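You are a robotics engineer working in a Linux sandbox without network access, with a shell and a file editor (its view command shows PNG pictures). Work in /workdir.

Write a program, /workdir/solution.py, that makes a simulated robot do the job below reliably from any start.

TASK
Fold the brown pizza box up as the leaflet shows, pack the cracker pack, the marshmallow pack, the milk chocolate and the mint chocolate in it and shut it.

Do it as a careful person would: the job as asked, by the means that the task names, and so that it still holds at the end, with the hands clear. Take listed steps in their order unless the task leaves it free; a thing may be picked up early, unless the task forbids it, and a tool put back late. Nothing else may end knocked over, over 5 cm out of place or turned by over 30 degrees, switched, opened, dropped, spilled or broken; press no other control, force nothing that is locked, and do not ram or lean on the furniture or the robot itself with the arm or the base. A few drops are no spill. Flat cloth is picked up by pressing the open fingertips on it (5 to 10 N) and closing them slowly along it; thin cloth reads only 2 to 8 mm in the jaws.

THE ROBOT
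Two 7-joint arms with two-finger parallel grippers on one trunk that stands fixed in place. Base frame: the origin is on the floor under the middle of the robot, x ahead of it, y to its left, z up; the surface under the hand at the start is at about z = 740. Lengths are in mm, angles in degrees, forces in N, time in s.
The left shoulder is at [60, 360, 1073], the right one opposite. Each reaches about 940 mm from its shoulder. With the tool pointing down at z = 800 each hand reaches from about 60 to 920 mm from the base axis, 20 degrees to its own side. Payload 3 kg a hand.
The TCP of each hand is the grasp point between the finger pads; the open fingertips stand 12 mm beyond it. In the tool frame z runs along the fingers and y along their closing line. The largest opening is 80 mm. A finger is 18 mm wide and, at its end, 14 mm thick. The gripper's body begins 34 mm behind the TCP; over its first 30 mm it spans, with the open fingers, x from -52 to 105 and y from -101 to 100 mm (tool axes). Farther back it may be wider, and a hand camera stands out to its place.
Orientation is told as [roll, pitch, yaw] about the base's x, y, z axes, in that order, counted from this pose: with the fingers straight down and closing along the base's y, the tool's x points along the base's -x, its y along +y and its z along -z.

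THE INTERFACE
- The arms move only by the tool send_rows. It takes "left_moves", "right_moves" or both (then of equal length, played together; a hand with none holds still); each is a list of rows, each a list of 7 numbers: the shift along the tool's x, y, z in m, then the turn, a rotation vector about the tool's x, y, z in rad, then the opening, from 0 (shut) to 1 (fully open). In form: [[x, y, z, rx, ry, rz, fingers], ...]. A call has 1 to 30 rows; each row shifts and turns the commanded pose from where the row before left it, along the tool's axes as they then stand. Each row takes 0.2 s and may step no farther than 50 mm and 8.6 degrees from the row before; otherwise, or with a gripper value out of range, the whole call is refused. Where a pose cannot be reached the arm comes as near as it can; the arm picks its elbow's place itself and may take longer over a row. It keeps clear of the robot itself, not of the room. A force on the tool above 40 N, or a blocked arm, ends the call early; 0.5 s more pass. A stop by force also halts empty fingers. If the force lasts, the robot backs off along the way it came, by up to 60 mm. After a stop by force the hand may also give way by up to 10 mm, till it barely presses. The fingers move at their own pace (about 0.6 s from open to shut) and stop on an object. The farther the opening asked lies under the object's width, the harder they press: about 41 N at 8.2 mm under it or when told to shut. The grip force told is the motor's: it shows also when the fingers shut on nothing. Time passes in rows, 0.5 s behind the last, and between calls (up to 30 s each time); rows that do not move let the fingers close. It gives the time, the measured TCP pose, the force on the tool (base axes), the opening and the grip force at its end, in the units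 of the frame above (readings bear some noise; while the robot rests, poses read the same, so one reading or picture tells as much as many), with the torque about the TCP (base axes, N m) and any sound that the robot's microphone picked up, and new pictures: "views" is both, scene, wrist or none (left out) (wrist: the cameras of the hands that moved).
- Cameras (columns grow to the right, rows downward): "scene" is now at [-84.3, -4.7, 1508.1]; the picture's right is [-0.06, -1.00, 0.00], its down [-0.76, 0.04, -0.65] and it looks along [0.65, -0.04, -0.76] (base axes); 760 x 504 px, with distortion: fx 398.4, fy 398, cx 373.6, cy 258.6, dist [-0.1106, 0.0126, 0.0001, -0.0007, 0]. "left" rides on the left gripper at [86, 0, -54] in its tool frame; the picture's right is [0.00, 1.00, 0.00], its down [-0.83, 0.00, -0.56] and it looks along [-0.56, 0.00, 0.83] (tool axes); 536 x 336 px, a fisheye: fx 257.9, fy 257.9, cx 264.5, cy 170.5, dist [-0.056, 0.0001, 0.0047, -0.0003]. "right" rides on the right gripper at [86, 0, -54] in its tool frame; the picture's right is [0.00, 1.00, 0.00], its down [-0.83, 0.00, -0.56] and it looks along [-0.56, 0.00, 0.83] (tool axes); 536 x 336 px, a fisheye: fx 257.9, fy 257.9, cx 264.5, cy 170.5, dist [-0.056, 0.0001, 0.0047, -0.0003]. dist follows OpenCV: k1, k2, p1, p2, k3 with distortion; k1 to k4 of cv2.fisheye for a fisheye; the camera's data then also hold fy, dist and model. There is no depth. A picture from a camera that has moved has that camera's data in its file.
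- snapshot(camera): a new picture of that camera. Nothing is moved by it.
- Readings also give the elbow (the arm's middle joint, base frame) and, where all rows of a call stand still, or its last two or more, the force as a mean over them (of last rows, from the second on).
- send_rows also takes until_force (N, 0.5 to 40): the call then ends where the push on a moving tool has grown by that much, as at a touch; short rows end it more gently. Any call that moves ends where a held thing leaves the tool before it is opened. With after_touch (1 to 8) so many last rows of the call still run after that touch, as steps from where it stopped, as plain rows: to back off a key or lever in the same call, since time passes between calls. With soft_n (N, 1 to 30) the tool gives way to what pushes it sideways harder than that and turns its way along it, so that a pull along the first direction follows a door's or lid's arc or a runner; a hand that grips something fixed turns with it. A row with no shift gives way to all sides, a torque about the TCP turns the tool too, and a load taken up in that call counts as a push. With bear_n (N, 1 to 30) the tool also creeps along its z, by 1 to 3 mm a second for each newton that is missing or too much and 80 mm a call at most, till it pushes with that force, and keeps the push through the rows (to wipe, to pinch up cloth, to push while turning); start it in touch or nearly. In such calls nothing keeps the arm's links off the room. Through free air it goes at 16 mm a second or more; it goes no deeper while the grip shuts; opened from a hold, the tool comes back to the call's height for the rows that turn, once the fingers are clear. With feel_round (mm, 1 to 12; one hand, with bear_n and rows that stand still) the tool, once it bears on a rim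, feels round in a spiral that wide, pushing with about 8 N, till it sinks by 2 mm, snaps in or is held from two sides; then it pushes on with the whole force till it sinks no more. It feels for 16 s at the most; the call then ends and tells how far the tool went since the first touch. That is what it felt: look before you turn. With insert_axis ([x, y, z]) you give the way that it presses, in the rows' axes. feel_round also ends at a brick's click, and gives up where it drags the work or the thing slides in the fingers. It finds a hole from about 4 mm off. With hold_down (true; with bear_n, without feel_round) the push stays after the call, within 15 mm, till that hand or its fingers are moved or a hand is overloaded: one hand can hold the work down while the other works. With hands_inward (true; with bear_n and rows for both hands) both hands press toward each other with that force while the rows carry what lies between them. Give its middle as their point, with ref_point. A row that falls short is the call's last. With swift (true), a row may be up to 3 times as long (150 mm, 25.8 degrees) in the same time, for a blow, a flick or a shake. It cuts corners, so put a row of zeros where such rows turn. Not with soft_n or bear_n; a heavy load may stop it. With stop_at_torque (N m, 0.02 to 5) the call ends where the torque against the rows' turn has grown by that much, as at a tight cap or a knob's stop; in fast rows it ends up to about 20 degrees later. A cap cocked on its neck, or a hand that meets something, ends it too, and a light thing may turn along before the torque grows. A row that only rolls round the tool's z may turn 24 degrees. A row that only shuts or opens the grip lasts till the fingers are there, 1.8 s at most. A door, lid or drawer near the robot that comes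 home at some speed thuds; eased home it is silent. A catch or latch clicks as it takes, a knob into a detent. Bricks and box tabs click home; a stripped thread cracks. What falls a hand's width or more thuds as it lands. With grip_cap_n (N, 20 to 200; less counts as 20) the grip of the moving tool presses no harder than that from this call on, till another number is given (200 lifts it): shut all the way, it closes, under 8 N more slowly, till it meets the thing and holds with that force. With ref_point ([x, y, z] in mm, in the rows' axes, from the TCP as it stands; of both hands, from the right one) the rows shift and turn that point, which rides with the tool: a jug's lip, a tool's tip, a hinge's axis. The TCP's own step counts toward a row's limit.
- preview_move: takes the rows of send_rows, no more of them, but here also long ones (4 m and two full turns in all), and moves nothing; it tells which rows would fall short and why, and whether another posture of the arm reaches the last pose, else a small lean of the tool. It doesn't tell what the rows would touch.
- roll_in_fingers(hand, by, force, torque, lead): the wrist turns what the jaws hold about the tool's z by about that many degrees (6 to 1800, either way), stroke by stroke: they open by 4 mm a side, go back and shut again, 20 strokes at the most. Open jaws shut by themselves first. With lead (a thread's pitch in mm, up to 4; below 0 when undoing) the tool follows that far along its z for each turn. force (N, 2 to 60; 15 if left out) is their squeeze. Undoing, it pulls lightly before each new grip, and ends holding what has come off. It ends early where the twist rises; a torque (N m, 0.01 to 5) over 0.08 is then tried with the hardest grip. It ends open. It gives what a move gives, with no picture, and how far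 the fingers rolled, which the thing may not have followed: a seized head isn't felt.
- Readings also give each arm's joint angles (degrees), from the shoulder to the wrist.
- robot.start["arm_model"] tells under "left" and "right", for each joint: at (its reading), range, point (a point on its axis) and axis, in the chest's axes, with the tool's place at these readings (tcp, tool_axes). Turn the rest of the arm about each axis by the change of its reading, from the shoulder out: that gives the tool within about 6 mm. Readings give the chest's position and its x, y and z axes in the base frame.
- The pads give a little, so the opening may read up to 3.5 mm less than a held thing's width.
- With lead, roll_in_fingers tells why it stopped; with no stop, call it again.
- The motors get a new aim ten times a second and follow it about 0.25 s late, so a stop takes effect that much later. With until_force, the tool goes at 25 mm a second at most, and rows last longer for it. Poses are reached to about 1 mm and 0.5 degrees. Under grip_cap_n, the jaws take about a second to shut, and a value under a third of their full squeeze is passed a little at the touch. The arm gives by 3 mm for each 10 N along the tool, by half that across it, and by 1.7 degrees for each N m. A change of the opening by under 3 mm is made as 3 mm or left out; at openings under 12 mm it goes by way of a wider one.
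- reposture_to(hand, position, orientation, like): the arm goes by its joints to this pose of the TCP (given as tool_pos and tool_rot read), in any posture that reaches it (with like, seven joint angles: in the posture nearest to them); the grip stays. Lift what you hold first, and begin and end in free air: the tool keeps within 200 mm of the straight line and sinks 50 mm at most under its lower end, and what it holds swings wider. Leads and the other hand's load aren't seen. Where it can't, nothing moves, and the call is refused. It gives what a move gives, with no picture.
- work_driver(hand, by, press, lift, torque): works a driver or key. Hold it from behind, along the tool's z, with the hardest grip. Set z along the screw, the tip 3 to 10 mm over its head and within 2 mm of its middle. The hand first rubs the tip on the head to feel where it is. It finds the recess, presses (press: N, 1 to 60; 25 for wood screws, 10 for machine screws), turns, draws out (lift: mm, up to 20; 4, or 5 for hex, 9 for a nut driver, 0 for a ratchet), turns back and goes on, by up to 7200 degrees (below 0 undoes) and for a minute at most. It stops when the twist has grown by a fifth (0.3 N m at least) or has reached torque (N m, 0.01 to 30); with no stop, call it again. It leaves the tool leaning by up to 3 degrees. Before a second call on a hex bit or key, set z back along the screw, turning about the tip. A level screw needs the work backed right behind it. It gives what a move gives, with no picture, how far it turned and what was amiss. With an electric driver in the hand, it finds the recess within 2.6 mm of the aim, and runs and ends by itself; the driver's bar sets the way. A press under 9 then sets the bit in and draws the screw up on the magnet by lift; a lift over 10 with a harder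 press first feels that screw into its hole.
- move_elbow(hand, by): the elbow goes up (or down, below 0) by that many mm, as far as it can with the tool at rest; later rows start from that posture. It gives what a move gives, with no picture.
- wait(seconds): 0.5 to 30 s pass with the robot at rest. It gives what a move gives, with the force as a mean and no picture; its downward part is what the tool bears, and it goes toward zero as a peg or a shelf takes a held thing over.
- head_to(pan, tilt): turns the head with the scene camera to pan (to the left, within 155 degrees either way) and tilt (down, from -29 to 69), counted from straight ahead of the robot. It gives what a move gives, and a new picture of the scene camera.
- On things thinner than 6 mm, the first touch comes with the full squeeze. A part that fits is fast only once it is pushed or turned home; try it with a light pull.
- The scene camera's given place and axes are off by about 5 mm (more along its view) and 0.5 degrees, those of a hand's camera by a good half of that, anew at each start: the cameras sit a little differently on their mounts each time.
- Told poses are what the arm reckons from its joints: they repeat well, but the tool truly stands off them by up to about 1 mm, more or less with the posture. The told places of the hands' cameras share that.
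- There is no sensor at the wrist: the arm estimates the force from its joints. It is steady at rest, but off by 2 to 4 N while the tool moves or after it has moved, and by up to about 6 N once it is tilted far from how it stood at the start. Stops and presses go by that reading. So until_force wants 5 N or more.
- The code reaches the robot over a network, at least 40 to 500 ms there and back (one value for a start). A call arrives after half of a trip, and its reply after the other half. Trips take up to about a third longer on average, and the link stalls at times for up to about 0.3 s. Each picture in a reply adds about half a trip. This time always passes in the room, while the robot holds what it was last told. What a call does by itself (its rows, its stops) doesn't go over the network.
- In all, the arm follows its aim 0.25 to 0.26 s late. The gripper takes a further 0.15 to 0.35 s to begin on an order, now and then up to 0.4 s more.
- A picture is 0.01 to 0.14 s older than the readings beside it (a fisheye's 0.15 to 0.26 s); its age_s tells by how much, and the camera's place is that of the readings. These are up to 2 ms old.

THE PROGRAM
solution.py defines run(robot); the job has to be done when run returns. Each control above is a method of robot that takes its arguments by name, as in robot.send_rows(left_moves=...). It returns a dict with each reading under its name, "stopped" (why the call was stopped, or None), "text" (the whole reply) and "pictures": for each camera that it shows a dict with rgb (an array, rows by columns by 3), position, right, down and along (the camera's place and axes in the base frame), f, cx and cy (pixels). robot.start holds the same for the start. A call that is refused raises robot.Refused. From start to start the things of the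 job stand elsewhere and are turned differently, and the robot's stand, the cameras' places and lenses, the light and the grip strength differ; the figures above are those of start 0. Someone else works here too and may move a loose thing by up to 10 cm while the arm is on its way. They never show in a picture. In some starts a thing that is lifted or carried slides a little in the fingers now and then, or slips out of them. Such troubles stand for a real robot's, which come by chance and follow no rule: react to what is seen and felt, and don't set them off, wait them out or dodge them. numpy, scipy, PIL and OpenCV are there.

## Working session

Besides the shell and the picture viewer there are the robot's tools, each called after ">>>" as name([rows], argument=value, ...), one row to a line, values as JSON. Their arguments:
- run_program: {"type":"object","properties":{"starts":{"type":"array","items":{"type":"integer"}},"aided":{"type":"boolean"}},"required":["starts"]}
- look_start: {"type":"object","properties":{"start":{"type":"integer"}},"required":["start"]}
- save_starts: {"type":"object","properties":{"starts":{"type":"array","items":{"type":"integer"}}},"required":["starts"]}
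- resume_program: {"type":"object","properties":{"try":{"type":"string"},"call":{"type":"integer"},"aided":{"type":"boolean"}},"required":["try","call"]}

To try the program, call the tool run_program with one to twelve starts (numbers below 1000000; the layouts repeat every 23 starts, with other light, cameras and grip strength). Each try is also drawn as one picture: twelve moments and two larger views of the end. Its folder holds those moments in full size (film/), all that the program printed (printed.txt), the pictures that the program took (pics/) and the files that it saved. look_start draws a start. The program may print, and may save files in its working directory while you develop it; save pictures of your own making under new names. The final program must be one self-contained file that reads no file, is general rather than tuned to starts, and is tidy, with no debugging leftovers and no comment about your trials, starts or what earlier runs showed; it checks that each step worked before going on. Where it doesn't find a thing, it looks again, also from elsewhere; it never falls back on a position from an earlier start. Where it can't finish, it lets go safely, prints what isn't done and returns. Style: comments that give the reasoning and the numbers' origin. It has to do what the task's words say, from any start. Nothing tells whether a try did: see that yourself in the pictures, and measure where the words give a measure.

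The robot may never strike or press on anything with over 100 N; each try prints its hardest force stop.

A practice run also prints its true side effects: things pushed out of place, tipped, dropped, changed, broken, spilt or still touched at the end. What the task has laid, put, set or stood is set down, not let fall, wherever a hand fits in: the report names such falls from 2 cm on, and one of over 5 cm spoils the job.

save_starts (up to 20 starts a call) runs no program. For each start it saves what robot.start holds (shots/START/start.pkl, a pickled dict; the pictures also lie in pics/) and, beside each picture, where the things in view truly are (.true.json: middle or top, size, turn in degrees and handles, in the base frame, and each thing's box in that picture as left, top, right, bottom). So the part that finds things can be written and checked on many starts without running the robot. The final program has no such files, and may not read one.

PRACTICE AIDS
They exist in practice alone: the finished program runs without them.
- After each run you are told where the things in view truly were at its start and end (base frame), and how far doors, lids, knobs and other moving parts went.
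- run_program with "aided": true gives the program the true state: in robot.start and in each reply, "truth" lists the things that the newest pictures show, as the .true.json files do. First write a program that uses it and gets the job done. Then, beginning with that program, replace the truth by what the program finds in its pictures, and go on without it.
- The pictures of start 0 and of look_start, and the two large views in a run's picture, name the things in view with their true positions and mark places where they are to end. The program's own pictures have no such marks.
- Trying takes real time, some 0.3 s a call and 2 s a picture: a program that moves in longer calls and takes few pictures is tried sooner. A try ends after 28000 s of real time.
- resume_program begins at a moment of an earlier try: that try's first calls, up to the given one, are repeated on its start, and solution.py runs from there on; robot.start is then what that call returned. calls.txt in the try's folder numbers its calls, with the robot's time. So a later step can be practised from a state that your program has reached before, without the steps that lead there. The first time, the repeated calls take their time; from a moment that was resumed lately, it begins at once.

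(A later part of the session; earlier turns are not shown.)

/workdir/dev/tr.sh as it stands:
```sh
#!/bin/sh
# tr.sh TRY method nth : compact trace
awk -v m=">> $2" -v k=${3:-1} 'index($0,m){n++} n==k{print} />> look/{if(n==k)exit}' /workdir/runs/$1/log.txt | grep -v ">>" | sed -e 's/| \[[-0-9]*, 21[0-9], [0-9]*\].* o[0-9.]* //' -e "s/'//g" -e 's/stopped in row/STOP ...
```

>>> run_program(starts=[5,7,8,9,10,12,22,44], aided=true)

```text
start 5: the program ran to its end; ended at 540 s after 319 calls; force stops 0; side effects: none; picture: runs/056_start5/film.png
truly, at the start (base frame, mm): brown pizza box middle [541.0, -104.0, 741.0], turned -148.0 degrees; cracker pack middle [870.0, -77.0, 751.0], turned 175.0 degrees; brown pizza box inside top [542.0, -106.0, 743.0], turned -148.0 degrees; marshmallow pack middle [750.0, 28.0, 752.0], turned 122.0 degrees; milk chocolate middle [648.0, 97.0, 748.0], turned 11.0 degrees; mint chocolate middle [717.0, 220.0, 748.0], turned -72.0 degrees; brown pizza box right back ear middle [510.0, -250.0, 741.0], turned to 0.0 degrees (shut 90.0, open 0.0); brown pizza box back wall middle [598.0, -196.0, 741.0], turned to -0.0 degrees (shut 90.0, open 0.0); brown pizza box right side middle [453.0, -159.0, 741.0], turned to -0.0 degrees (shut 90.0, open 0.0); brown pizza box right lid wing middle [575.0, -336.0, 741.0], turned to 0.0 degrees (shut 90.0, open 0.0); brown pizza box lid middle [652.0, -284.0, 741.0], turned to 0.0 degrees (shut 90.0, open 0.0); brown pizza box left back ear middle [685.0, -142.0, 741.0], turned to 0.0 degrees (shut 90.0, open 0.0); brown pizza box left lid wing middle [733.0, -238.0, 741.0], turned to 0.0 degrees (shut 90.0, open 0.0); brown pizza box left side middle [628.0,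 -50.0, 741.0], turned to -0.0 degrees (shut 90.0, open 0.0); brown pizza box left front ear middle [570.0, 43.0, 741.0], turned to -0.0 degrees (shut 90.0, open 0.0); brown pizza box lid flap middle [704.0, -368.0, 741.0], turned to 0.0 degrees (shut 90.0, open 0.0)
truly, at the end (base frame, mm): brown pizza box middle [496.0, -110.0, 742.0], turned -85.0 degrees; cracker pack middle [631.0, 182.0, 751.0], turned 171.0 degrees; brown pizza box inside top [498.0, -110.0, 743.0], turned -85.0 degrees; marshmallow pack middle [764.0, 109.0, 752.0], turned 122.0 degrees; milk chocolate middle [648.0, 97.0, 748.0], turned 11.0 degrees; mint chocolate middle [740.0, 224.0, 748.0], turned -84.0 degrees; brown pizza box left side middle [490.0, -31.0, 766.0], turned to 89.1 degrees (shut 90.0, open 0.0); brown pizza box right side middle [503.0, -189.0, 766.0], turned to 89.1 degrees (shut 90.0, open 0.0); brown pizza box left back ear middle [574.0, -51.0, 766.0], turned to 86.4 degrees (shut 90.0, open 0.0); brown pizza box right back ear middle [584.0, -156.0, 766.0], turned to 83.7 degrees (shut 90.0, open 0.0); brown pizza box wall top middle [416.0, -117.0, 790.0], turned to 86.9 degrees (shut 90.0, open 0.0); brown pizza box inner wall middle [419.0, -116.0, 766.0], turned to 92.2 degrees (shut 90.0, open 0.0); brown pizza box back wall middle [604.0, -102.0, 742.0], turned to -0.1 degrees (shut 90.0, open 0.0); brown pizza box front wall middle [412.0, -117.0, 766.0], turned to 89.4 degrees (shut 90.0, open 0.0); brown pizza box left lid wing middle [703.0, 0.0, 742.0], turned to 0.1 degrees (shut 90.0, open 0.0); brown pizza box right lid wing middle [717.0, -186.0, 742.0], turned to 0.2 degrees (shut 90.0, open 0.0)
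truly, parts that move: brown pizza box right back ear turns from 90 (shut) to 0 (open) degrees: 0 at the start, -7.9 to 148.5 on the way, 83.7 at the end; brown pizza box back wall turns from 90 (shut) to 0 (open) degrees: -0 at the start, -1.2 to 1.1 on the way, -0.1 at the end; brown pizza box right side turns from 90 (shut) to 0 (open) degrees: -0 at the start, -0 to 139.9 on the way, 89.1 at the end; brown pizza box right lid wing turns from 90 (shut) to 0 (open) degrees: 0 at the start, 0 to 0.2 on the way, 0.2 at the end; brown pizza box lid turns from 90 (shut) to 0 (open) degrees: 0 at the start, 0 to 0.1 on the way, 0.1 at the end; brown pizza box left back ear turns from 90 (shut) to 0 (open) degrees: 0 at the start, -7.4 to 147.8 on the way, 86.4 at the end; brown pizza box left lid wing turns from 90 (shut) to 0 (open) degrees: 0 at the start, 0 to 0.1 on the way, 0.1 at the end; brown pizza box left side turns from 90 (shut) to 0 (open) degrees: -0 at the start, -0 to 139.7 on the way, 89.1 at the end
survey 13 t22; Letting go, since the mint chocolate could not be taken.
set_out 179 t280; fold_sides 210 t359; fold_ears 244 t430; 289 ['roll_in'] stopped in row 3 (left hand): the held thing left the tool; 
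fold_front 319 t539;

start 7: the program ran to its end; ended at 372 s after 222 calls; force stops 0; side effects: none; picture: runs/056_start7/film.png
truly, at the start (base frame, mm): brown pizza box middle [477.0, -105.0, 741.0], turned -115.0 degrees; cracker pack middle [626.0, 87.0, 751.0], turned 32.0 degrees; brown pizza box inside top [478.0, -106.0, 743.0], turned -115.0 degrees; marshmallow pack middle [813.0, -53.0, 752.0], turned -144.0 degrees; milk chocolate middle [682.0, 214.0, 748.0], turned 166.0 degrees; mint chocolate middle [564.0, 139.0, 748.0], turned -133.0 degrees; brown pizza box right back ear middle [530.0, -244.0, 741.0], turned to 0.0 degrees (shut 90.0, open 0.0); brown pizza box right side middle [432.0, -198.0, 741.0], turned to 0.0 degrees (shut 90.0, open 0.0); brown pizza box back wall middle [574.0, -152.0, 741.0], turned to -0.0 degrees (shut 90.0, open 0.0); brown pizza box right lid wing middle [630.0, -281.0, 741.0], turned to 0.0 degrees (shut 90.0, open 0.0); brown pizza box lid middle [668.0, -196.0, 741.0], turned to 0.0 degrees (shut 90.0, open 0.0); brown pizza box right front ear middle [333.0, -151.0, 741.0], turned to -0.0 degrees (shut 90.0, open 0.0); brown pizza box left front ear middle [422.0, 35.0, 741.0], turned to -0.0 degrees (shut 90.0, open 0.0); brown pizza box left back ear middle [618.0, -58.0, 741.0], turned to 0.0 degrees (shut 90.0, open 0.0); brown pizza box left side middle [521.0, -12.0, 741.0], turned to 0.0 degrees (shut 90.0, open 0.0); brown pizza box left lid wing middle [710.0, -113.0, 741.0], turned to 0.0 degrees (shut 90.0, open 0.0)
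truly, at the end (base frame, mm): brown pizza box middle [442.0, -36.0, 742.0], turned -90.0 degrees; cracker pack middle [797.0, 159.0, 751.0], turned 32.0 degrees; brown pizza box inside top [444.0, -36.0, 743.0], turned -90.0 degrees; marshmallow pack middle [645.0, 141.0, 752.0], turned -175.0 degrees; milk chocolate middle [686.0, 230.0, 748.0], turned 164.0 degrees; mint chocolate middle [564.0, 139.0, 748.0], turned -133.0 degrees; brown pizza box left side middle [442.0, 43.0, 766.0], turned to 89.1 degrees (shut 90.0, open 0.0); brown pizza box right side middle [442.0, -116.0, 766.0], turned to 89.1 degrees (shut 90.0, open 0.0); brown pizza box left back ear middle [525.0, 16.0, 766.0], turned to 86.6 degrees (shut 90.0, open 0.0); brown pizza box right back ear middle [526.0, -89.0, 766.0], turned to 83.1 degrees (shut 90.0, open 0.0); brown pizza box wall top middle [361.0, -36.0, 790.0], turned to 88.2 degrees (shut 90.0, open 0.0); brown pizza box inner wall middle [365.0, -36.0, 766.0], turned to 91.0 degrees (shut 90.0, open 0.0); brown pizza box back wall middle [551.0, -36.0, 742.0], turned to -0.2 degrees (shut 90.0, open 0.0); brown pizza box front wall middle [358.0, -36.0, 766.0], turned to 89.4 degrees (shut 90.0, open 0.0); brown pizza box left lid wing middle [657.0, 57.0, 742.0], turned to 0.1 degrees (shut 90.0, open 0.0); brown pizza box right lid wing middle [657.0, -129.0, 742.0], turned to 0.2 degrees (shut 90.0, open 0.0)
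truly, parts that move: brown pizza box right back ear turns from 90 (shut) to 0 (open) degrees: 0 at the start, -6.9 to 147.4 on the way, 83.1 at the end; brown pizza box right side turns from 90 (shut) to 0 (open) degrees: 0 at the start, 0 to 139.4 on the way, 89.1 at the end; brown pizza box back wall turns from 90 (shut) to 0 (open) degrees: -0 at the start, -1.1 to 2.6 on the way, -0.2 at the end; brown pizza box right lid wing turns from 90 (shut) to 0 (open) degrees: 0 at the start, 0 to 0.3 on the way, 0.2 at the end; brown pizza box lid turns from 90 (shut) to 0 (open) degrees: 0 at the start, -0.3 to 0.9 on the way, 0.1 at the end; brown pizza box right front ear turns from 90 (shut) to 0 (open) degrees: -0 at the start, -6.7 to 148.1 on the way, 89.6 at the end; brown pizza box left front ear turns from 90 (shut) to 0 (open) degrees: -0 at the start, -6.7 to 147.7 on the way, 89.6 at the end; brown pizza box left back ear turns from 90 (shut) to 0 (open) degrees: 0 at the start, -6.9 to 147.9 on the way, 86.6 at the end
survey 13 t18; set_out 81 t128; fold_sides 113 t205; fold_ears 147 t271; 194 ['roll_in'] stopped in row 4 (left hand): the held thing left the tool; 
fold_front 222 t372;

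start 8: the program ran to its end; ended at 364 s after 217 calls; force stops 1, the hardest at 40 N; side effects: none; picture: runs/056_start8/film.png
truly, at the start (base frame, mm): brown pizza box middle [574.0, -74.0, 741.0], turned -132.0 degrees; cracker pack middle [624.0, 204.0, 751.0], turned -176.0 degrees; brown pizza box inside top [575.0, -75.0, 743.0], turned -132.0 degrees; marshmallow pack middle [767.0, 38.0, 752.0], turned 145.0 degrees; milk chocolate middle [710.0, 141.0, 748.0], turned -150.0 degrees; mint chocolate middle [826.0, 150.0, 748.0], turned 108.0 degrees; brown pizza box back wall middle [655.0, -146.0, 741.0], turned to -0.0 degrees (shut 90.0, open 0.0); brown pizza box right back ear middle [586.0, -222.0, 741.0], turned to 0.0 degrees (shut 90.0, open 0.0); brown pizza box right side middle [505.0, -151.0, 741.0], turned to 0.0 degrees (shut 90.0, open 0.0); brown pizza box left back ear middle [723.0, -68.0, 741.0], turned to 0.0 degrees (shut 90.0, open 0.0); brown pizza box left side middle [642.0, 3.0, 741.0], turned to 0.0 degrees (shut 90.0, open 0.0); brown pizza box lid middle [732.0, -214.0, 741.0], turned to 0.0 degrees (shut 90.0, open 0.0); brown pizza box front wall middle [493.0, -2.0, 741.0], turned to -0.0 degrees (shut 90.0, open 0.0); brown pizza box right lid wing middle [673.0, -286.0, 741.0], turned to 0.0 degrees (shut 90.0, open 0.0); brown pizza box right front ear middle [423.0, -78.0, 741.0], turned to -0.0 degrees (shut 90.0, open 0.0); brown pizza box left lid wing middle [796.0, -146.0, 741.0], turned to 0.0 degrees (shut 90.0, open 0.0)
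truly, at the end (base frame, mm): brown pizza box middle [494.0, -116.0, 742.0], turned -85.0 degrees; cracker pack middle [624.0, 204.0, 751.0], turned -176.0 degrees; brown pizza box inside top [495.0, -115.0, 743.0], turned -85.0 degrees; marshmallow pack middle [771.0, 87.0, 752.0], turned 145.0 degrees; milk chocolate middle [668.0, 118.0, 748.0], turned -151.0 degrees; mint chocolate middle [804.0, 182.0, 748.0], turned 107.0 degrees; brown pizza box right side middle [501.0, -195.0, 766.0], turned to 89.1 degrees (shut 90.0, open 0.0); brown pizza box left side middle [487.0, -36.0, 766.0], turned to 89.1 degrees (shut 90.0, open 0.0); brown pizza box right back ear middle [582.0, -160.0, 766.0], turned to 83.6 degrees (shut 90.0, open 0.0); brown pizza box left back ear middle [571.0, -56.0, 766.0], turned to 86.7 degrees (shut 90.0, open 0.0); brown pizza box wall top middle [413.0, -123.0, 790.0], turned to 88.3 degrees (shut 90.0, open 0.0); brown pizza box inner wall middle [417.0, -122.0, 766.0], turned to 90.8 degrees (shut 90.0, open 0.0); brown pizza box back wall middle [602.0, -106.0, 742.0], turned to -0.2 degrees (shut 90.0, open 0.0); brown pizza box front wall middle [410.0, -123.0, 766.0], turned to 89.4 degrees (shut 90.0, open 0.0); brown pizza box right lid wing middle [716.0, -189.0, 742.0], turned to 0.2 degrees (shut 90.0, open 0.0); brown pizza box left lid wing middle [699.0, -4.0, 742.0], turned to 0.1 degrees (shut 90.0, open 0.0)
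truly, parts that move: brown pizza box back wall turns from 90 (shut) to 0 (open) degrees: -0 at the start, -1.1 to 3 on the way, -0.2 at the end; brown pizza box right back ear turns from 90 (shut) to 0 (open) degrees: 0 at the start, -7.8 to 148.1 on the way, 83.6 at the end; brown pizza box right side turns from 90 (shut) to 0 (open) degrees: 0 at the start, 0 to 139.8 on the way, 89.1 at the end; brown pizza box left back ear turns from 90 (shut) to 0 (open) degrees: 0 at the start, -7.5 to 148.6 on the way, 86.7 at the end; brown pizza box left side turns from 90 (shut) to 0 (open) degrees: 0 at the start, 0 to 139.7 on the way, 89.1 at the end; brown pizza box lid turns from 90 (shut) to 0 (open) degrees: 0 at the start, 0 to 1.4 on the way, 0.1 at the end; brown pizza box front wall turns from 90 (shut) to 0 (open) degrees: -0 at the start, -0 to 91.1 on the way, 89.4 at the end; brown pizza box right lid wing turns from 90 (shut) to 0 (open) degrees: 0 at the start, 0 to 0.2 on the way, 0.2 at the end
survey 13 t21; set_out 81 t123; fold_sides 114 t201; fold_ears 148 t269; 191 ['roll_in'] stopped in row 4 (left hand): the held thing left the tool; 
201 ['roll_in'] stopped in row 1 (left hand): the force on the tool passed i
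fold_front 217 t364;

start 9: the program ran to its end; ended at 414 s after 248 calls; force stops 1, the hardest at 40 N; side effects: none; picture: runs/056_start9/film.png
truly, at the start (base frame, mm): brown pizza box middle [547.0, -148.0, 741.0], turned -144.0 degrees; cracker pack middle [915.0, -170.0, 751.0], turned -159.0 degrees; brown pizza box inside top [548.0, -149.0, 743.0], turned -144.0 degrees; marshmallow pack middle [836.0, -78.0, 752.0], turned -6.0 degrees; milk chocolate middle [663.0, -15.0, 748.0], turned -29.0 degrees; mint chocolate middle [708.0, 114.0, 748.0], turned -8.0 degrees; brown pizza box right back ear middle [525.0, -295.0, 741.0], turned to 0.0 degrees (shut 90.0, open 0.0); brown pizza box back wall middle [610.0, -236.0, 741.0], turned to -0.0 degrees (shut 90.0, open 0.0); brown pizza box left front ear middle [567.0, 1.0, 741.0], turned to -0.0 degrees (shut 90.0, open 0.0); brown pizza box right lid wing middle [595.0, -377.0, 741.0], turned to 0.0 degrees (shut 90.0, open 0.0); brown pizza box lid middle [669.0, -320.0, 741.0], turned to 0.0 degrees (shut 90.0, open 0.0); brown pizza box right side middle [463.0, -208.0, 741.0], turned to 0.0 degrees (shut 90.0, open 0.0); brown pizza box left back ear middle [693.0, -176.0, 741.0], turned to 0.0 degrees (shut 90.0, open 0.0); brown pizza box left lid wing middle [747.0, -268.0, 741.0], turned to 0.0 degrees (shut 90.0, open 0.0); brown pizza box inner wall middle [452.0, -16.0, 741.0], turned to -0.0 degrees (shut 90.0, open 0.0); brown pizza box wall top middle [468.0, -38.0, 741.0], turned to -0.0 degrees (shut 90.0, open 0.0)
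truly, at the end (base frame, mm): brown pizza box middle [499.0, -105.0, 742.0], turned -90.0 degrees; cracker pack middle [749.0, 198.0, 751.0], turned -128.0 degrees; brown pizza box inside top [501.0, -105.0, 743.0], turned -90.0 degrees; marshmallow pack middle [668.0, 126.0, 752.0], turned 54.0 degrees; milk chocolate middle [829.0, 269.0, 748.0], turned 1.0 degrees; mint chocolate middle [756.0, 80.0, 748.0], turned -8.0 degrees; brown pizza box left side middle [499.0, -26.0, 766.0], turned to 89.2 degrees (shut 90.0, open 0.0); brown pizza box right side middle [499.0, -185.0, 766.0], turned to 89.2 degrees (shut 90.0, open 0.0); brown pizza box left back ear middle [581.0, -53.0, 766.0], turned to 86.7 degrees (shut 90.0, open 0.0); brown pizza box right back ear middle [583.0, -158.0, 766.0], turned to 82.9 degrees (shut 90.0, open 0.0); brown pizza box wall top middle [418.0, -106.0, 790.0], turned to 88.5 degrees (shut 90.0, open 0.0); brown pizza box inner wall middle [422.0, -106.0, 766.0], turned to 90.6 degrees (shut 90.0, open 0.0); brown pizza box back wall middle [607.0, -105.0, 742.0], turned to -0.1 degrees (shut 90.0, open 0.0); brown pizza box front wall middle [414.0, -106.0, 766.0], turned to 89.4 degrees (shut 90.0, open 0.0); brown pizza box right lid wing middle [713.0, -198.0, 742.0], turned to 0.5 degrees (shut 90.0, open 0.0); brown pizza box left lid wing middle [713.0, -12.0, 742.0], turned to 0.2 degrees (shut 90.0, open 0.0)
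truly, parts that move: brown pizza box right back ear turns from 90 (shut) to 0 (open) degrees: 0 at the start, -10.5 to 147.8 on the way, 82.9 at the end; brown pizza box back wall turns from 90 (shut) to 0 (open) degrees: -0 at the start, -1.1 to 3.1 on the way, -0.1 at the end; brown pizza box left front ear turns from 90 (shut) to 0 (open) degrees: -0 at the start, -8 to 148.1 on the way, 89.6 at the end; brown pizza box right lid wing turns from 90 (shut) to 0 (open) degrees: 0 at the start, 0 to 0.6 on the way, 0.5 at the end; brown pizza box lid turns from 90 (shut) to 0 (open) degrees: 0 at the start, -0.1 to 1.5 on the way, 0.1 at the end; brown pizza box right side turns from 90 (shut) to 0 (open) degrees: 0 at the start, 0 to 141.1 on the way, 89.2 at the end; brown pizza box left back ear turns from 90 (shut) to 0 (open) degrees: 0 at the start, -8.2 to 148 on the way, 86.7 at the end; brown pizza box left lid wing turns from 90 (shut) to 0 (open) degrees: 0 at the start, 0 to 0.2 on the way, 0.2 at the end
survey 13 t19; 101 ['feel_table'] stopped in row 7 (right hand): the force on the tool passed 
set_out 114 t188; fold_sides 147 t264; fold_ears 181 t328; 228 ['roll_in'] stopped in row 4 (left hand): the held thing left the tool; 
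fold_front 248 t413;

start 10: the program ran to its end; ended at 331 s after 197 calls; force stops 0; side effects: none; picture: runs/056_start10/film.png
truly, at the start (base frame, mm): brown pizza box middle [507.0, -164.0, 741.0], turned -113.0 degrees; cracker pack middle [822.0, 71.0, 751.0], turned 51.0 degrees; brown pizza box inside top [509.0, -164.0, 743.0], turned -113.0 degrees; marshmallow pack middle [701.0, 135.0, 752.0], turned -178.0 degrees; milk chocolate middle [547.0, 24.0, 748.0], turned -66.0 degrees; mint chocolate middle [528.0, 121.0, 748.0], turned -133.0 degrees; brown pizza box back wall middle [607.0, -206.0, 741.0], turned to -0.0 degrees (shut 90.0, open 0.0); brown pizza box lid middle [702.0, -245.0, 741.0], turned to 0.0 degrees (shut 90.0, open 0.0); brown pizza box right back ear middle [566.0, -300.0, 741.0], turned to 0.0 degrees (shut 90.0, open 0.0); brown pizza box right lid wing middle [668.0, -332.0, 741.0], turned to 0.0 degrees (shut 90.0, open 0.0); brown pizza box left back ear middle [646.0, -110.0, 741.0], turned to 0.0 degrees (shut 90.0, open 0.0); brown pizza box left lid wing middle [741.0, -161.0, 741.0], turned to 0.0 degrees (shut 90.0, open 0.0); brown pizza box right side middle [467.0, -259.0, 741.0], turned to 0.0 degrees (shut 90.0, open 0.0); brown pizza box lid flap middle [792.0, -284.0, 741.0], turned to 0.0 degrees (shut 90.0, open 0.0); brown pizza box left side middle [547.0, -68.0, 741.0], turned to -0.0 degrees (shut 90.0, open 0.0); brown pizza box front wall middle [407.0, -122.0, 741.0], turned to -0.0 degrees (shut 90.0, open 0.0)
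truly, at the end (base frame, mm): brown pizza box middle [494.0, -107.0, 742.0], turned -89.0 degrees; cracker pack middle [811.0, 244.0, 751.0], turned 48.0 degrees; brown pizza box inside top [495.0, -107.0, 743.0], turned -89.0 degrees; marshmallow pack middle [701.0, 135.0, 752.0], turned -178.0 degrees; milk chocolate middle [605.0, 166.0, 748.0], turned -67.0 degrees; mint chocolate middle [528.0, 121.0, 748.0], turned -133.0 degrees; brown pizza box left side middle [493.0, -27.0, 766.0], turned to 89.2 degrees (shut 90.0, open 0.0); brown pizza box right side middle [494.0, -186.0, 766.0], turned to 89.2 degrees (shut 90.0, open 0.0); brown pizza box left back ear middle [575.0, -53.0, 766.0], turned to 86.6 degrees (shut 90.0, open 0.0); brown pizza box right back ear middle [578.0, -158.0, 766.0], turned to 83.6 degrees (shut 90.0, open 0.0); brown pizza box wall top middle [413.0, -107.0, 790.0], turned to 88.4 degrees (shut 90.0, open 0.0); brown pizza box inner wall middle [416.0, -107.0, 766.0], turned to 90.7 degrees (shut 90.0, open 0.0); brown pizza box back wall middle [602.0, -105.0, 742.0], turned to -0.2 degrees (shut 90.0, open 0.0); brown pizza box front wall middle [409.0, -107.0, 766.0], turned to 89.4 degrees (shut 90.0, open 0.0); brown pizza box left lid wing middle [707.0, -11.0, 742.0], turned to 0.1 degrees (shut 90.0, open 0.0); brown pizza box right lid wing middle [709.0, -197.0, 742.0], turned to 0.2 degrees (shut 90.0, open 0.0)
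truly, parts that move: brown pizza box back wall turns from 90 (shut) to 0 (open) degrees: -0 at the start, -1.2 to 1.2 on the way, -0.2 at the end; brown pizza box lid turns from 90 (shut) to 0 (open) degrees: 0 at the start, 0 to 0.2 on the way, 0.1 at the end; brown pizza box right back ear turns from 90 (shut) to 0 (open) degrees: 0 at the start, -8.5 to 148.6 on the way, 83.6 at the end; brown pizza box right lid wing turns from 90 (shut) to 0 (open) degrees: 0 at the start, 0 to 0.2 on the way, 0.2 at the end; brown pizza box left back ear turns from 90 (shut) to 0 (open) degrees: 0 at the start, -9 to 148.2 on the way, 86.6 at the end; brown pizza box left lid wing turns from 90 (shut) to 0 (open) degrees: 0 at the start, 0 to 0.1 on the way, 0.1 at the end; brown pizza box right side turns from 90 (shut) to 0 (open) degrees: 0 at the start, 0 to 140.2 on the way, 89.2 at the end; brown pizza box lid flap turns from 90 (shut) to 0 (open) degrees: 0 at the start, 0 to 0.1 on the way, 0.1 at the end
survey 13 t18; set_out 64 t104; fold_sides 96 t179; fold_ears 130 t244; 175 ['roll_in'] stopped in row 4 (left hand): the held thing left the tool; 
fold_front 197 t331;

start 12: the program ran to its end; ended at 496 s after 249 calls; force stops 0; side effects: none; picture: runs/056_start12/film.png
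truly, at the start (base frame, mm): brown pizza box middle [554.0, -113.0, 741.0], turned -139.0 degrees; cracker pack middle [813.0, -21.0, 751.0], turned -138.0 degrees; brown pizza box inside top [555.0, -115.0, 743.0], turned -139.0 degrees; marshmallow pack middle [694.0, 20.0, 752.0], turned -173.0 degrees; milk chocolate middle [639.0, 167.0, 748.0], turned -98.0 degrees; mint chocolate middle [547.0, 111.0, 748.0], turned -155.0 degrees; brown pizza box back wall middle [625.0, -195.0, 741.0], turned to -0.0 degrees (shut 90.0, open 0.0); brown pizza box lid middle [692.0, -273.0, 741.0], turned to 0.0 degrees (shut 90.0, open 0.0); brown pizza box left back ear middle [702.0, -127.0, 741.0], turned to 0.0 degrees (shut 90.0, open 0.0); brown pizza box right back ear middle [547.0, -262.0, 741.0], turned to 0.0 degrees (shut 90.0, open 0.0); brown pizza box left lid wing middle [765.0, -214.0, 741.0], turned to 0.0 degrees (shut 90.0, open 0.0); brown pizza box right lid wing middle [624.0, -336.0, 741.0], turned to 0.0 degrees (shut 90.0, open 0.0); brown pizza box left side middle [632.0, -46.0, 741.0], turned to 0.0 degrees (shut 90.0, open 0.0); brown pizza box right side middle [476.0, -181.0, 741.0], turned to 0.0 degrees (shut 90.0, open 0.0); brown pizza box lid flap middle [757.0, -347.0, 741.0], turned to 0.0 degrees (shut 90.0, open 0.0); brown pizza box left front ear middle [559.0, 37.0, 741.0], turned to -0.0 degrees (shut 90.0, open 0.0)
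truly, at the end (base frame, mm): brown pizza box middle [447.0, -30.0, 742.0], turned -90.0 degrees; cracker pack middle [718.0, 272.0, 751.0], turned -139.0 degrees; brown pizza box inside top [449.0, -30.0, 743.0], turned -90.0 degrees; marshmallow pack middle [766.0, 174.0, 752.0], turned -173.0 degrees; milk chocolate middle [639.0, 167.0, 748.0], turned -98.0 degrees; mint chocolate middle [557.0, 151.0, 748.0], turned -155.0 degrees; brown pizza box left side middle [448.0, 49.0, 766.0], turned to 89.2 degrees (shut 90.0, open 0.0); brown pizza box right side middle [447.0, -109.0, 766.0], turned to 89.2 degrees (shut 90.0, open 0.0); brown pizza box left back ear middle [530.0, 22.0, 766.0], turned to 87.1 degrees (shut 90.0, open 0.0); brown pizza box right back ear middle [531.0, -83.0, 766.0], turned to 84.1 degrees (shut 90.0, open 0.0); brown pizza box wall top middle [366.0, -30.0, 790.0], turned to 89.1 degrees (shut 90.0, open 0.0); brown pizza box inner wall middle [370.0, -30.0, 766.0], turned to 90.0 degrees (shut 90.0, open 0.0); brown pizza box back wall middle [556.0, -30.0, 742.0], turned to -0.1 degrees (shut 90.0, open 0.0); brown pizza box front wall middle [363.0, -30.0, 766.0], turned to 89.4 degrees (shut 90.0, open 0.0); brown pizza box left lid wing middle [662.0, 62.0, 742.0], turned to 0.2 degrees (shut 90.0, open 0.0); brown pizza box right lid wing middle [661.0, -124.0, 742.0], turned to 0.5 degrees (shut 90.0, open 0.0)
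truly, parts that move: brown pizza box back wall turns from 90 (shut) to 0 (open) degrees: -0 at the start, -1.1 to 2.7 on the way, -0.1 at the end; brown pizza box lid turns from 90 (shut) to 0 (open) degrees: 0 at the start, 0 to 0.9 on the way, 0.1 at the end; brown pizza box left back ear turns from 90 (shut) to 0 (open) degrees: 0 at the start, -6.9 to 148.2 on the way, 87.1 at the end; brown pizza box right back ear turns from 90 (shut) to 0 (open) degrees: 0 at the start, -8.7 to 147.8 on the way, 84.1 at the end; brown pizza box left lid wing turns from 90 (shut) to 0 (open) degrees: 0 at the start, 0 to 0.3 on the way, 0.2 at the end; brown pizza box right lid wing turns from 90 (shut) to 0 (open) degrees: 0 at the start, 0 to 0.6 on the way, 0.5 at the end; brown pizza box left side turns from 90 (shut) to 0 (open) degrees: 0 at the start, 0 to 139.4 on the way, 89.2 at the end; brown pizza box right side turns from 90 (shut) to 0 (open) degrees: 0 at the start, 0 to 140.3 on the way, 89.2 at the end
survey 13 t22; set_out 117 t221; fold_sides 148 t306; fold_ears 182 t382; 229 ['roll_in'] stopped in row 4 (left hand): the held thing left the tool; 
fold_front 249 t495;

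start 22: the program ran to its end; ended at 455 s after 305 calls; force stops 0; side effects: none; picture: runs/056_start22/film.png
truly, at the start (base frame, mm): brown pizza box middle [506.0, -189.0, 741.0], turned -77.0 degrees; cracker pack middle [815.0, 28.0, 751.0], turned -123.0 degrees; brown pizza box inside top [508.0, -188.0, 743.0], turned -77.0 degrees; marshmallow pack middle [588.0, 152.0, 752.0], turned 50.0 degrees; milk chocolate middle [459.0, 90.0, 748.0], turned 104.0 degrees; mint chocolate middle [579.0, 8.0, 748.0], turned -9.0 degrees; brown pizza box right side middle [529.0, -289.0, 741.0], turned to -0.0 degrees (shut 90.0, open 0.0); brown pizza box right back ear middle [634.0, -266.0, 741.0], turned to 0.0 degrees (shut 90.0, open 0.0); brown pizza box back wall middle [612.0, -165.0, 741.0], turned to -0.0 degrees (shut 90.0, open 0.0); brown pizza box right front ear middle [421.0, -313.0, 741.0], turned to -0.0 degrees (shut 90.0, open 0.0); brown pizza box right lid wing middle [736.0, -233.0, 741.0], turned to 0.0 degrees (shut 90.0, open 0.0); brown pizza box front wall middle [401.0, -212.0, 741.0], turned to -0.0 degrees (shut 90.0, open 0.0); brown pizza box wall top middle [374.0, -218.0, 741.0], turned to -0.0 degrees (shut 90.0, open 0.0); brown pizza box lid middle [712.0, -143.0, 741.0], turned to 0.0 degrees (shut 90.0, open 0.0); brown pizza box left side middle [484.0, -88.0, 741.0], turned to 0.0 degrees (shut 90.0, open 0.0); brown pizza box inner wall middle [348.0, -224.0, 741.0], turned to -0.0 degrees (shut 90.0, open 0.0)
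truly, at the end (base frame, mm): brown pizza box middle [491.0, -97.0, 741.0], turned -89.0 degrees; cracker pack middle [689.0, 228.0, 751.0], turned -123.0 degrees; brown pizza box inside top [493.0, -97.0, 743.0], turned -89.0 degrees; marshmallow pack middle [588.0, 152.0, 752.0], turned 50.0 degrees; milk chocolate middle [459.0, 90.0, 748.0], turned 104.0 degrees; mint chocolate middle [678.0, 103.0, 748.0], turned -9.0 degrees; brown pizza box left side middle [490.0, -18.0, 766.0], turned to 89.0 degrees (shut 90.0, open 0.0); brown pizza box right side middle [492.0, -177.0, 766.0], turned to 89.0 degrees (shut 90.0, open 0.0); brown pizza box right back ear middle [575.0, -149.0, 766.0], turned to 83.7 degrees (shut 90.0, open 0.0); brown pizza box left back ear middle [572.0, -44.0, 766.0], turned to 86.7 degrees (shut 90.0, open 0.0); brown pizza box wall top middle [410.0, -99.0, 790.0], turned to 86.6 degrees (shut 90.0, open 0.0); brown pizza box inner wall middle [414.0, -99.0, 766.0], turned to 92.5 degrees (shut 90.0, open 0.0); brown pizza box back wall middle [599.0, -96.0, 741.0], turned to 0.0 degrees (shut 90.0, open 0.0); brown pizza box front wall middle [406.0, -99.0, 766.0], turned to 89.4 degrees (shut 90.0, open 0.0); brown pizza box right lid wing middle [707.0, -187.0, 742.0], turned to 0.1 degrees (shut 90.0, open 0.0); brown pizza box left lid wing middle [704.0, -1.0, 742.0], turned to 0.2 degrees (shut 90.0, open 0.0)
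truly, parts that move: brown pizza box right side turns from 90 (shut) to 0 (open) degrees: -0 at the start, -0 to 141.8 on the way, 89 at the end; brown pizza box right back ear turns from 90 (shut) to 0 (open) degrees: 0 at the start, -11.9 to 148.6 on the way, 83.7 at the end; brown pizza box back wall turns from 90 (shut) to 0 (open) degrees: -0 at the start, -1 to 2.9 on the way, 0 at the end; brown pizza box right front ear turns from 90 (shut) to 0 (open) degrees: -0 at the start, -11.6 to 148.3 on the way, 89.6 at the end; brown pizza box right lid wing turns from 90 (shut) to 0 (open) degrees: 0 at the start, 0 to 0.2 on the way, 0.1 at the end; brown pizza box front wall turns from 90 (shut) to 0 (open) degrees: -0 at the start, -0.1 to 91.1 on the way, 89.4 at the end; brown pizza box wall top turns from 90 (shut) to 0 (open) degrees: -0 at the start, -0 to 98.5 on the way, 86.6 at the end; brown pizza box lid turns from 90 (shut) to 0 (open) degrees: 0 at the start, 0 to 1 on the way, -0 at the end
survey 13 t18; set_out 65 t109; fold_sides 96 t185; fold_ears 130 t252; 177 ['roll_in'] stopped in row 4 (left hand): the held thing left the tool; 
fold_front 305 t454; TROUBLE it did not work in 2 goes

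start 44: the program ran to its end; ended at 438 s after 268 calls; force stops 1, the hardest at 40 N; side effects: none; picture: runs/056_start44/film.png
truly, at the start (base frame, mm): brown pizza box middle [571.0, -134.0, 741.0], turned -151.0 degrees; cracker pack middle [923.0, -175.0, 751.0], turned 149.0 degrees; brown pizza box inside top [572.0, -136.0, 743.0], turned -151.0 degrees; marshmallow pack middle [798.0, 60.0, 752.0], turned 1.0 degrees; milk chocolate middle [748.0, -65.0, 748.0], turned -34.0 degrees; mint chocolate middle [663.0, 90.0, 748.0], turned -174.0 degrees; brown pizza box right lid wing middle [593.0, -367.0, 741.0], turned to 0.0 degrees (shut 90.0, open 0.0); brown pizza box right back ear middle [533.0, -278.0, 741.0], turned to 0.0 degrees (shut 90.0, open 0.0); brown pizza box lid middle [673.0, -319.0, 741.0], turned to 0.0 degrees (shut 90.0, open 0.0); brown pizza box back wall middle [623.0, -229.0, 741.0], turned to -0.0 degrees (shut 90.0, open 0.0); brown pizza box left front ear middle [608.0, 12.0, 741.0], turned to -0.0 degrees (shut 90.0, open 0.0); brown pizza box inner wall middle [492.0, 9.0, 741.0], turned to -0.0 degrees (shut 90.0, open 0.0); brown pizza box lid flap middle [720.0, -405.0, 741.0], turned to 0.0 degrees (shut 90.0, open 0.0); brown pizza box left lid wing middle [756.0, -277.0, 741.0], turned to 0.0 degrees (shut 90.0, open 0.0); brown pizza box wall top middle [505.0, -15.0, 741.0], turned to -0.0 degrees (shut 90.0, open 0.0); brown pizza box right side middle [480.0, -184.0, 741.0], turned to -0.0 degrees (shut 90.0, open 0.0)
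truly, at the end (base frame, mm): brown pizza box middle [492.0, -104.0, 742.0], turned -90.0 degrees; cracker pack middle [813.0, 231.0, 751.0], turned -138.0 degrees; brown pizza box inside top [494.0, -104.0, 743.0], turned -90.0 degrees; marshmallow pack middle [778.0, 102.0, 752.0], turned 0.0 degrees; milk chocolate middle [723.0, 166.0, 748.0], turned -4.0 degrees; mint chocolate middle [663.0, 90.0, 748.0], turned -174.0 degrees; brown pizza box left side middle [493.0, -25.0, 766.0], turned to 89.0 degrees (shut 90.0, open 0.0); brown pizza box right side middle [492.0, -184.0, 766.0], turned to 89.0 degrees (shut 90.0, open 0.0); brown pizza box left back ear middle [575.0, -52.0, 766.0], turned to 86.3 degrees (shut 90.0, open 0.0); brown pizza box right back ear middle [576.0, -157.0, 766.0], turned to 82.6 degrees (shut 90.0, open 0.0); brown pizza box wall top middle [411.0, -104.0, 790.0], turned to 85.6 degrees (shut 90.0, open 0.0); brown pizza box inner wall middle [415.0, -104.0, 766.0], turned to 93.5 degrees (shut 90.0, open 0.0); brown pizza box back wall middle [601.0, -105.0, 742.0], turned to -0.1 degrees (shut 90.0, open 0.0); brown pizza box front wall middle [408.0, -104.0, 766.0], turned to 89.4 degrees (shut 90.0, open 0.0); brown pizza box left lid wing middle [707.0, -12.0, 742.0], turned to 0.7 degrees (shut 90.0, open 0.0); brown pizza box right lid wing middle [706.0, -199.0, 742.0], turned to 0.2 degrees (shut 90.0, open 0.0)
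truly, parts that move: brown pizza box right lid wing turns from 90 (shut) to 0 (open) degrees: 0 at the start, 0 to 0.2 on the way, 0.2 at the end; brown pizza box right back ear turns from 90 (shut) to 0 (open) degrees: 0 at the start, -10.5 to 146.6 on the way, 82.6 at the end; brown pizza box lid turns from 90 (shut) to 0 (open) degrees: 0 at the start, 0 to 1.4 on the way, 0.1 at the end; brown pizza box back wall turns from 90 (shut) to 0 (open) degrees: -0 at the start, -1.1 to 3.1 on the way, -0.1 at the end; brown pizza box left front ear turns from 90 (shut) to 0 (open) degrees: -0 at the start, -6.7 to 148.3 on the way, 89.6 at the end; brown pizza box inner wall turns from 90 (shut) to 0 (open) degrees: -0 at the start, -0 to 108.9 on the way, 93.5 at the end; brown pizza box lid flap turns from 90 (shut) to 0 (open) degrees: 0 at the start, 0 to 0.1 on the way, 0.1 at the end; brown pizza box left lid wing turns from 90 (shut) to 0 (open) degrees: 0 at the start, 0 to 0.8 on the way, 0.7 at the end
survey 13 t18; 38 ['lay_aside'] stopped in row 11 (right hand): the held thing left the tool
The cracker pack slipped out.
99 ['feel_table'] stopped in row 8 (right hand): the force on the tool passed 
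set_out 112 t186; fold_sides 143 t262; fold_ears 177 t327; 224 ['roll_in'] stopped in row 4 (left hand): the held thing left the tool; 
fold_front 268 t438;
```

```bash
cd /workdir && for s in 22 44 5 7 8 9 10 12; do echo "== $s"; dev/tr.sh 056_start$s roll_in 1 | sed -n '16,30p' | sed -e 's/[lr]s:[0-9]*,\?//g' -e 's/[lr]fe:[0-9]*,\?//g' -e 's/(left held thing.*{/held {/' -e 's/ t[0-9]* / /' -e 's/ (\[.*//' | head -$([ $s = 22 -o $s = 44 ] && echo 15 || echo 9); done; grep -n -i "click" runs/056_start22/log.txt | cut -c1-200 | head -3
```

```text
== 22
176 L4 | [2,-81,24] F[-1,1,0] o9.0 STOP 4 held {fw:89,wt:72,iw:102,}
178 L4R4 | [0,-81,23] F[-2,0,0] o13.8   {fw:89,wt:71,iw:104,}
180 L4 | [1,-80,19] F[-2,1,8] o14.4   {fw:89,wt:71,iw:103,}
182 L4 | [0,-81,18] F[-2,1,9] o9.0   {fw:90,wt:76,iw:104,}
184 L4 | [0,-81,18] F[-1,2,0] o17.1   {fw:90,wt:78,iw:101,}
186 L4 | [0,-80,23] F[-2,2,-1] o14.1   {fw:90,wt:79,iw:100,}
188 L4 | [0,-80,23] F[-2,2,-1] o10.5   {fw:90,wt:81,iw:100,}
190 L4 | [0,-80,18] F[-4,1,7] o10.5   {fw:90,wt:82,iw:98,}
192 L4 | [-1,-80,18] F[-2,1,0] o16.5   {fw:90,wt:82,iw:97,}
194 L4 | [0,-81,22] F[-2,1,0] o13.5   {fw:90,wt:82,iw:97,}
196 L4 | [0,-80,18] F[-2,-1,7] o13.5   {fw:90,wt:82,iw:97,}
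198 L4 | [0,-80,18] F[-4,0,6] o9.0   {fw:90,wt:82,iw:98,}
200 L4 | [0,-80,18] F[-1,0,-1] o17.1   {fw:89,wt:82,iw:97,}
202 L4 | [0,-81,23] F[-1,1,0] o14.1   {fw:89,wt:82,iw:97,}
204 L4 | [0,-81,23] F[0,0,0] o9.6   {fw:90,wt:83,iw:97,}
== 44
223 L4 | [1,-81,24] F[0,1,-2] o15.2 STOP 4 held {iw:100,wt:72,fw:89,}
225 L4R4 | [0,-81,23] F[0,-2,-1] o14.1   {iw:103,wt:71,fw:89,}
227 L4 | [1,-80,19] F[-1,-2,8] o14.7   {iw:102,wt:71,fw:89,}
229 L4 | [1,-81,19] F[-1,-4,9] o10.1   {iw:109,wt:70,fw:90,}
231 L4 | [1,-81,19] F[-1,-1,-1] o17.2   {iw:105,wt:70,fw:90,}
233 L4 | [0,-80,23] F[0,-1,-3] o14.1   {iw:105,wt:70,fw:90,}
235 L4 | [0,-80,23] F[1,-1,-2] o11.0   {iw:107,wt:70,fw:90,}
237 L4 | [1,-80,19] F[-1,-2,8] o10.8   {iw:108,wt:70,fw:90,}
239 L4 | [1,-81,19] F[0,-2,-1] o16.7   {iw:108,wt:70,fw:90,}
241 L4 | [0,-80,23] F[1,-1,-2] o13.9   {iw:108,wt:70,fw:90,}
243 L4 | [0,-80,19] F[-3,-1,8] o13.9   {iw:107,wt:70,fw:90,}
245 L4 | [1,-81,19] F[-3,-3,10] o9.0   {iw:107,wt:74,fw:90,}
247 L4 | [1,-81,19] F[1,-1,-1] o17.2   {iw:104,wt:75,fw:90,}
249 L4 | [0,-80,23] F[1,0,-1] o14.1   {iw:101,wt:78,fw:90,}
251 L4 | [0,-80,23] F[1,0,-1] o9.7   {iw:101,wt:79,fw:90,}
== 5
290 L5R5 | [0,-79,22] F[-1,0,0] o17.1   {fw:89,iw:102,wt:71,}
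292 L4 | [0,-80,23] F[-1,1,2] o15.1   {fw:90,iw:106,wt:70,}
294 L4 | [0,-80,19] F[-4,1,10] o15.1   {fw:90,iw:106,wt:70,}
296 L4 | [0,-81,19] F[-4,-1,12] o9.0   {fw:90,iw:107,wt:73,}
298 L4 | [0,-81,19] F[0,0,2] o17.1   {fw:90,iw:103,wt:76,}
300 L4 | [-1,-81,23] F[-1,0,1] o13.9   {fw:90,iw:100,wt:79,}
302 L4 | [-1,-80,23] F[0,0,0] o9.3  heard:click,click  {fw:90,iw:100,wt:80,}
304 L4 | [0,-80,18] F[-3,0,7] o10.4   {fw:90,iw:99,wt:81,}
306 L4 | [0,-80,18] F[0,0,0] o16.5   {fw:90,iw:98,wt:81,}
== 7
193 L4 | [0,-80,22] F[0,1,1] o9.2 STOP 4 held {fw:90,wt:70,iw:108}
195 L4R4 | [0,-81,24] F[1,0,1] o13.6   {fw:90,wt:70,iw:108}
197 L4 | [0,-80,19] F[-3,-2,13] o13.6   {fw:90,wt:70,iw:108}
199 L4 | [0,-80,19] F[-1,-1,13] o9.2   {fw:90,wt:72,iw:108}
201 L4 | [0,-80,19] F[1,0,2] o17.2   {fw:90,wt:76,iw:103}
203 L4 | [0,-80,23] F[0,1,2] o14.0   {fw:90,wt:77,iw:102}
205 L4 | [0,-80,23] F[0,1,2] o12.4   {fw:90,wt:78,iw:100}
207 L4 | [0,-80,17] F[1,1,10] o10.4  heard:click,click  {fw:90,wt:84,iw:96}
209 L4 | [0,-80,17] F[1,0,2] o17.2   {fw:89,wt:84,iw:95}
== 8
194 L4 | [0,-78,22] F[1,1,0] o17.3   {fw:90,iw:107,wt:70}
196 L4 | [0,-80,23] F[0,0,0] o14.3   {fw:90,iw:107,wt:70}
198 L4 | [1,-80,19] F[-1,1,10] o14.3   {fw:90,iw:106,wt:71}
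200 L4 | [1,-80,19] F[0,1,0] o8.8 STOP 1 (left force on the tool passed its limit at   {fw:90,iw:107,wt:73}
202 L5R5 | [2,-80,18] F[-3,0,9] o8.8  heard:click,click  {fw:90,iw:98,wt:82}
204 L4 | [2,-80,18] F[1,1,1] o17.0   {fw:90,iw:97,wt:82}
206 L4 | [2,-79,17] F[-3,1,19] o21.1   {fw:90,iw:91,wt:88}
208 L2 | [0,-82,24] F[2,0,1] o75.5   {fw:89,iw:91,wt:88}
210 L3 | [0,-65,112] F[1,1,0] o79.9   {fw:89,iw:91,wt:88}
== 9
227 L4 | [-1,-82,23] F[-1,2,0] o9.2 STOP 4 held {fw:90,wt:73,iw:107,}
229 L4R4 | [0,-80,23] F[1,0,1] o14.2   {fw:90,wt:78,iw:101,}
231 L4 | [1,-80,18] F[-2,0,10] o14.2  heard:click,click  {fw:90,wt:81,iw:98,}
233 L4 | [1,-80,18] F[-4,0,11] o9.0   {fw:90,wt:82,iw:99,}
235 L4 | [1,-80,18] F[-1,0,2] o17.0   {fw:90,wt:82,iw:97,}
237 L4 | [1,-79,17] F[-4,-2,20] o21.1   {fw:90,wt:88,iw:91,}
239 L2 | [0,-83,23] F[-2,0,-1] o75.0   {fw:89,wt:88,iw:91,}
241 L3 | [-1,-65,111] F[-2,-1,-2] o80.0   {fw:89,wt:88,iw:91,}
== 10
176 L4R4 | [0,-78,22] F[0,0,0] o17.1   {fw:90,wt:79,iw:100,}
178 L4 | [0,-81,23] F[1,0,2] o14.1   {fw:90,wt:79,iw:100,}
180 L4 | [1,-80,18] F[-2,-2,8] o14.1  heard:click,click  {fw:90,wt:81,iw:98,}
182 L4 | [0,-80,18] F[1,-1,9] o9.0   {fw:90,wt:82,iw:99,}
184 L4 | [0,-80,18] F[-1,0,1] o16.9   {fw:90,wt:82,iw:97,}
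186 L4 | [1,-79,17] F[-5,-2,19] o21.0   {fw:90,wt:88,iw:91,}
188 L2 | [0,-82,24] F[-1,1,0] o75.3   {fw:89,wt:88,iw:91,}
190 L3 | [0,-65,112] F[-1,-1,-1] o80.0   {fw:89,wt:88,iw:91,}
== 12
228 L4 | [0,-82,23] F[0,2,1] o9.0 STOP 4 held {iw:102,wt:77,fw:90,}
230 L4R4 | [0,-81,23] F[0,1,2] o14.2   {iw:100,wt:79,fw:90,}
232 L4 | [0,-80,18] F[-2,-1,8] o14.2  heard:click,click  {iw:98,wt:81,fw:90,}
234 L4 | [0,-80,18] F[-5,-2,12] o9.0   {iw:98,wt:82,fw:90,}
236 L4 | [1,-80,18] F[-1,-1,3] o17.2   {iw:97,wt:82,fw:90,}
238 L4 | [1,-79,17] F[-2,-1,19] o21.2   {iw:90,wt:89,fw:90,}
240 L2 | [0,-82,24] F[-1,-1,2] o74.8   {iw:90,wt:89,fw:89,}
242 L3 | [0,-65,112] F[2,0,0] o79.8   {iw:90,wt:89,fw:89,}
```

```bash
cd /workdir && grep -n "could not be taken" runs/056_start5/log.txt | head -1; awk '/>> pick mint/{f=1} f{print; n++} n>42{exit}' runs/056_start5/log.txt | grep -v ">>" | cut -c1-130 | sed -e 's/| \[[-0-9]*, [-0-9]*, 30[0-9]\].*//' 
```

```text
177:   !! pick Trouble('the mint chocolate could not be taken')
45 t86 R2 
46 t89 reposture_to right 
47 t92 reposture_to left | [-322, -181, 173] F[1, 0, 1] o79.8 
48 t93 L4 | [-321, -182, 104] F[1, 2, 1] o47.8 
49 snapshot left
       cracker pack [627, 180, 173] err [-1.5, -2.0, 0.7] z 751.0
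       marshmallow pack [762, 109, 122] err [-1.4, -1.3, 0.2] z 752.0
       milk chocolate [648, 95, 10] err [-0.1, 1.6, 1.5] z 748.0
       mint chocolate [716, 219, 108] err [0.2, -0.9, -0.4] z 748.0
50 t95 L4 | [-320, -183, 51] F[0, 0, 0] o47.8 
51 t97 L7 | [-320, -183, 33] F[-1, -1, 3] o47.6 
52 t98 L4 | [-319, -183, 159] F[0, 1, -1] o47.8 
53 t100 reposture_to left | [-321, -182, 173] F[-2, 0, 0] o47.8 
54 t101 L4 | [-320, -182, 102] F[-1, 0, 1] o52.8 
55 snapshot left
       cracker pack [627, 181, 173] err [-0.5, -1.4, 0.7] z 751.0
       marshmallow pack [764, 108, 122] err [1.1, -0.8, 0.2] z 752.0
       milk chocolate [650, 96, 10] err [-2.1, 1.6, 1.5] z 748.0
       mint chocolate [717, 220, 108] err [0.2, -0.1, -0.4] z 748.0
56 t103 L4 | [-320, -182, 49] F[0, -1, 2] o52.8 
57 t105 L7 | [-321, -182, 34] F[0, 0, 2] o52.8 
58 t107 L4 | [-320, -183, 159] F[0, -1, 0] o52.8 
59 t108 reposture_to left | [-321, -182, 173] F[0, 0, -1] o52.8 
60 t110 L4 | [-321, -182, 102] F[0, -1, 0] o47.8 
61 snapshot left
       cracker pack [627, 181, 173] err [-1.5, -1.0, 0.7] z 751.0
       marshmallow pack [762, 111, 121] err [-2.7, -1.2, 0.8] z 752.0
       milk chocolate [649, 97, 10] err [-1.1, 0.6, 1.5] z 748.0
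       mint chocolate [716, 220, 108] err [0.0, -0.6, -0.4] z 748.0
62 t112 L4 | [-321, -182, 49] F[-1, 0, 0] o47.8 
63 t114 L7 | [-321, -182, 34] F[0, -1, 3] o47.8 
64 t115 L4 | [-321, -183, 159] F[-1, -1, 2] o47.8 
65 t117 reposture_to left | [-320, -182, 172] F[0, 0, 1] o47.8 
66 t118 L4 | [-322, -183, 102] F[-1, -1, 0] o52.8 
67 snapshot left
       cracker pack [628, 182, 173] err [-1.3, -1.5, -0.3] z 751.0
       marshmallow pack [764, 108, 123] err [1.0, -0.6, -1.2] z 752.0
       milk chocolate [650, 96, 10] err [-1.6, 1.6, 1.5] z 748.0
```

```bash
cd /workdir && ls runs/056_start22; sed -n '186,192p' runs/056_start22/calls.txt | cut -c1-250; grep -c . runs/056_start22/calls.txt; grep -n -i -E "click|heard" runs/056_start22/calls.txt runs/056_start44/calls.txt runs/056_start44/log.txt | cut -c1-200 | head; dev/tr.sh 056_start22 roll_in 2 | sed -e 's/[lr]s:[0-9]*,\?//g' -e 's/[lr]fe:[0-9]*,\?//g' -e 's/(left held thing.*{/held {/' -e 's/ t[0-9]* / /' -e 's/ (\[.*//' | head -12; grep -h "heard" runs/05[1-6]*/log.txt | sed -e 's/.*heard/heard/' | sort | uniq -c
```

```text
calls.txt
film
film.png
log.txt
looks.pkl
pics
printed.txt
solution.py
186 336.3 s send_rows
187 336.4 s snapshot
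188 338.6 s send_rows
189 338.7 s snapshot
190 340.6 s send_rows
191 340.8 s snapshot
192 343.1 s send_rows
305
runs/056_start44/log.txt:396:253 t426 L4 | [1, -80, 18] F[1, 0, 7] o9.7 | [7, 215, 110] F[-1, 1, 1] o79.6  heard: click, click

230 L9 | [0,-143,51] F[0,0,-2] o42.0   {fw:89,wt:84,iw:95,}
232 L16 | [0,-96,58] F[-1,-1,0] o42.0   {fw:89,wt:84,iw:95,}
234 L6 | [0,-80,64] F[1,1,-2] o42.0   {fw:89,wt:84,iw:95,}
236 L4 | [0,-72,60] F[-1,0,-1] o45.0   {fw:89,wt:84,iw:95,}
238 L4 | [0,-69,54] F[-2,0,-1] o45.0   {fw:89,wt:84,iw:95,}
240 L4 | [0,-68,45] F[-2,0,-1] o45.0   {fw:89,wt:84,iw:95,}
242 R3 | [0,-67,45] F[-2,-1,-1] o45.0   {fw:89,wt:84,iw:95,}
244 L4 | [0,-69,39] F[0,0,1] o39.9   {fw:89,wt:84,iw:95,}
246 L4 | [0,-73,29] F[0,2,-1] o32.1   {fw:89,wt:84,iw:95,}
248 L4 | [0,-73,30] F[-1,1,0] o32.1   {fw:89,wt:84,iw:95,}
250 L4 | [0,-73,21] F[-1,0,1] o32.1   {fw:89,wt:84,iw:95,}
     23 heard: click, click
```

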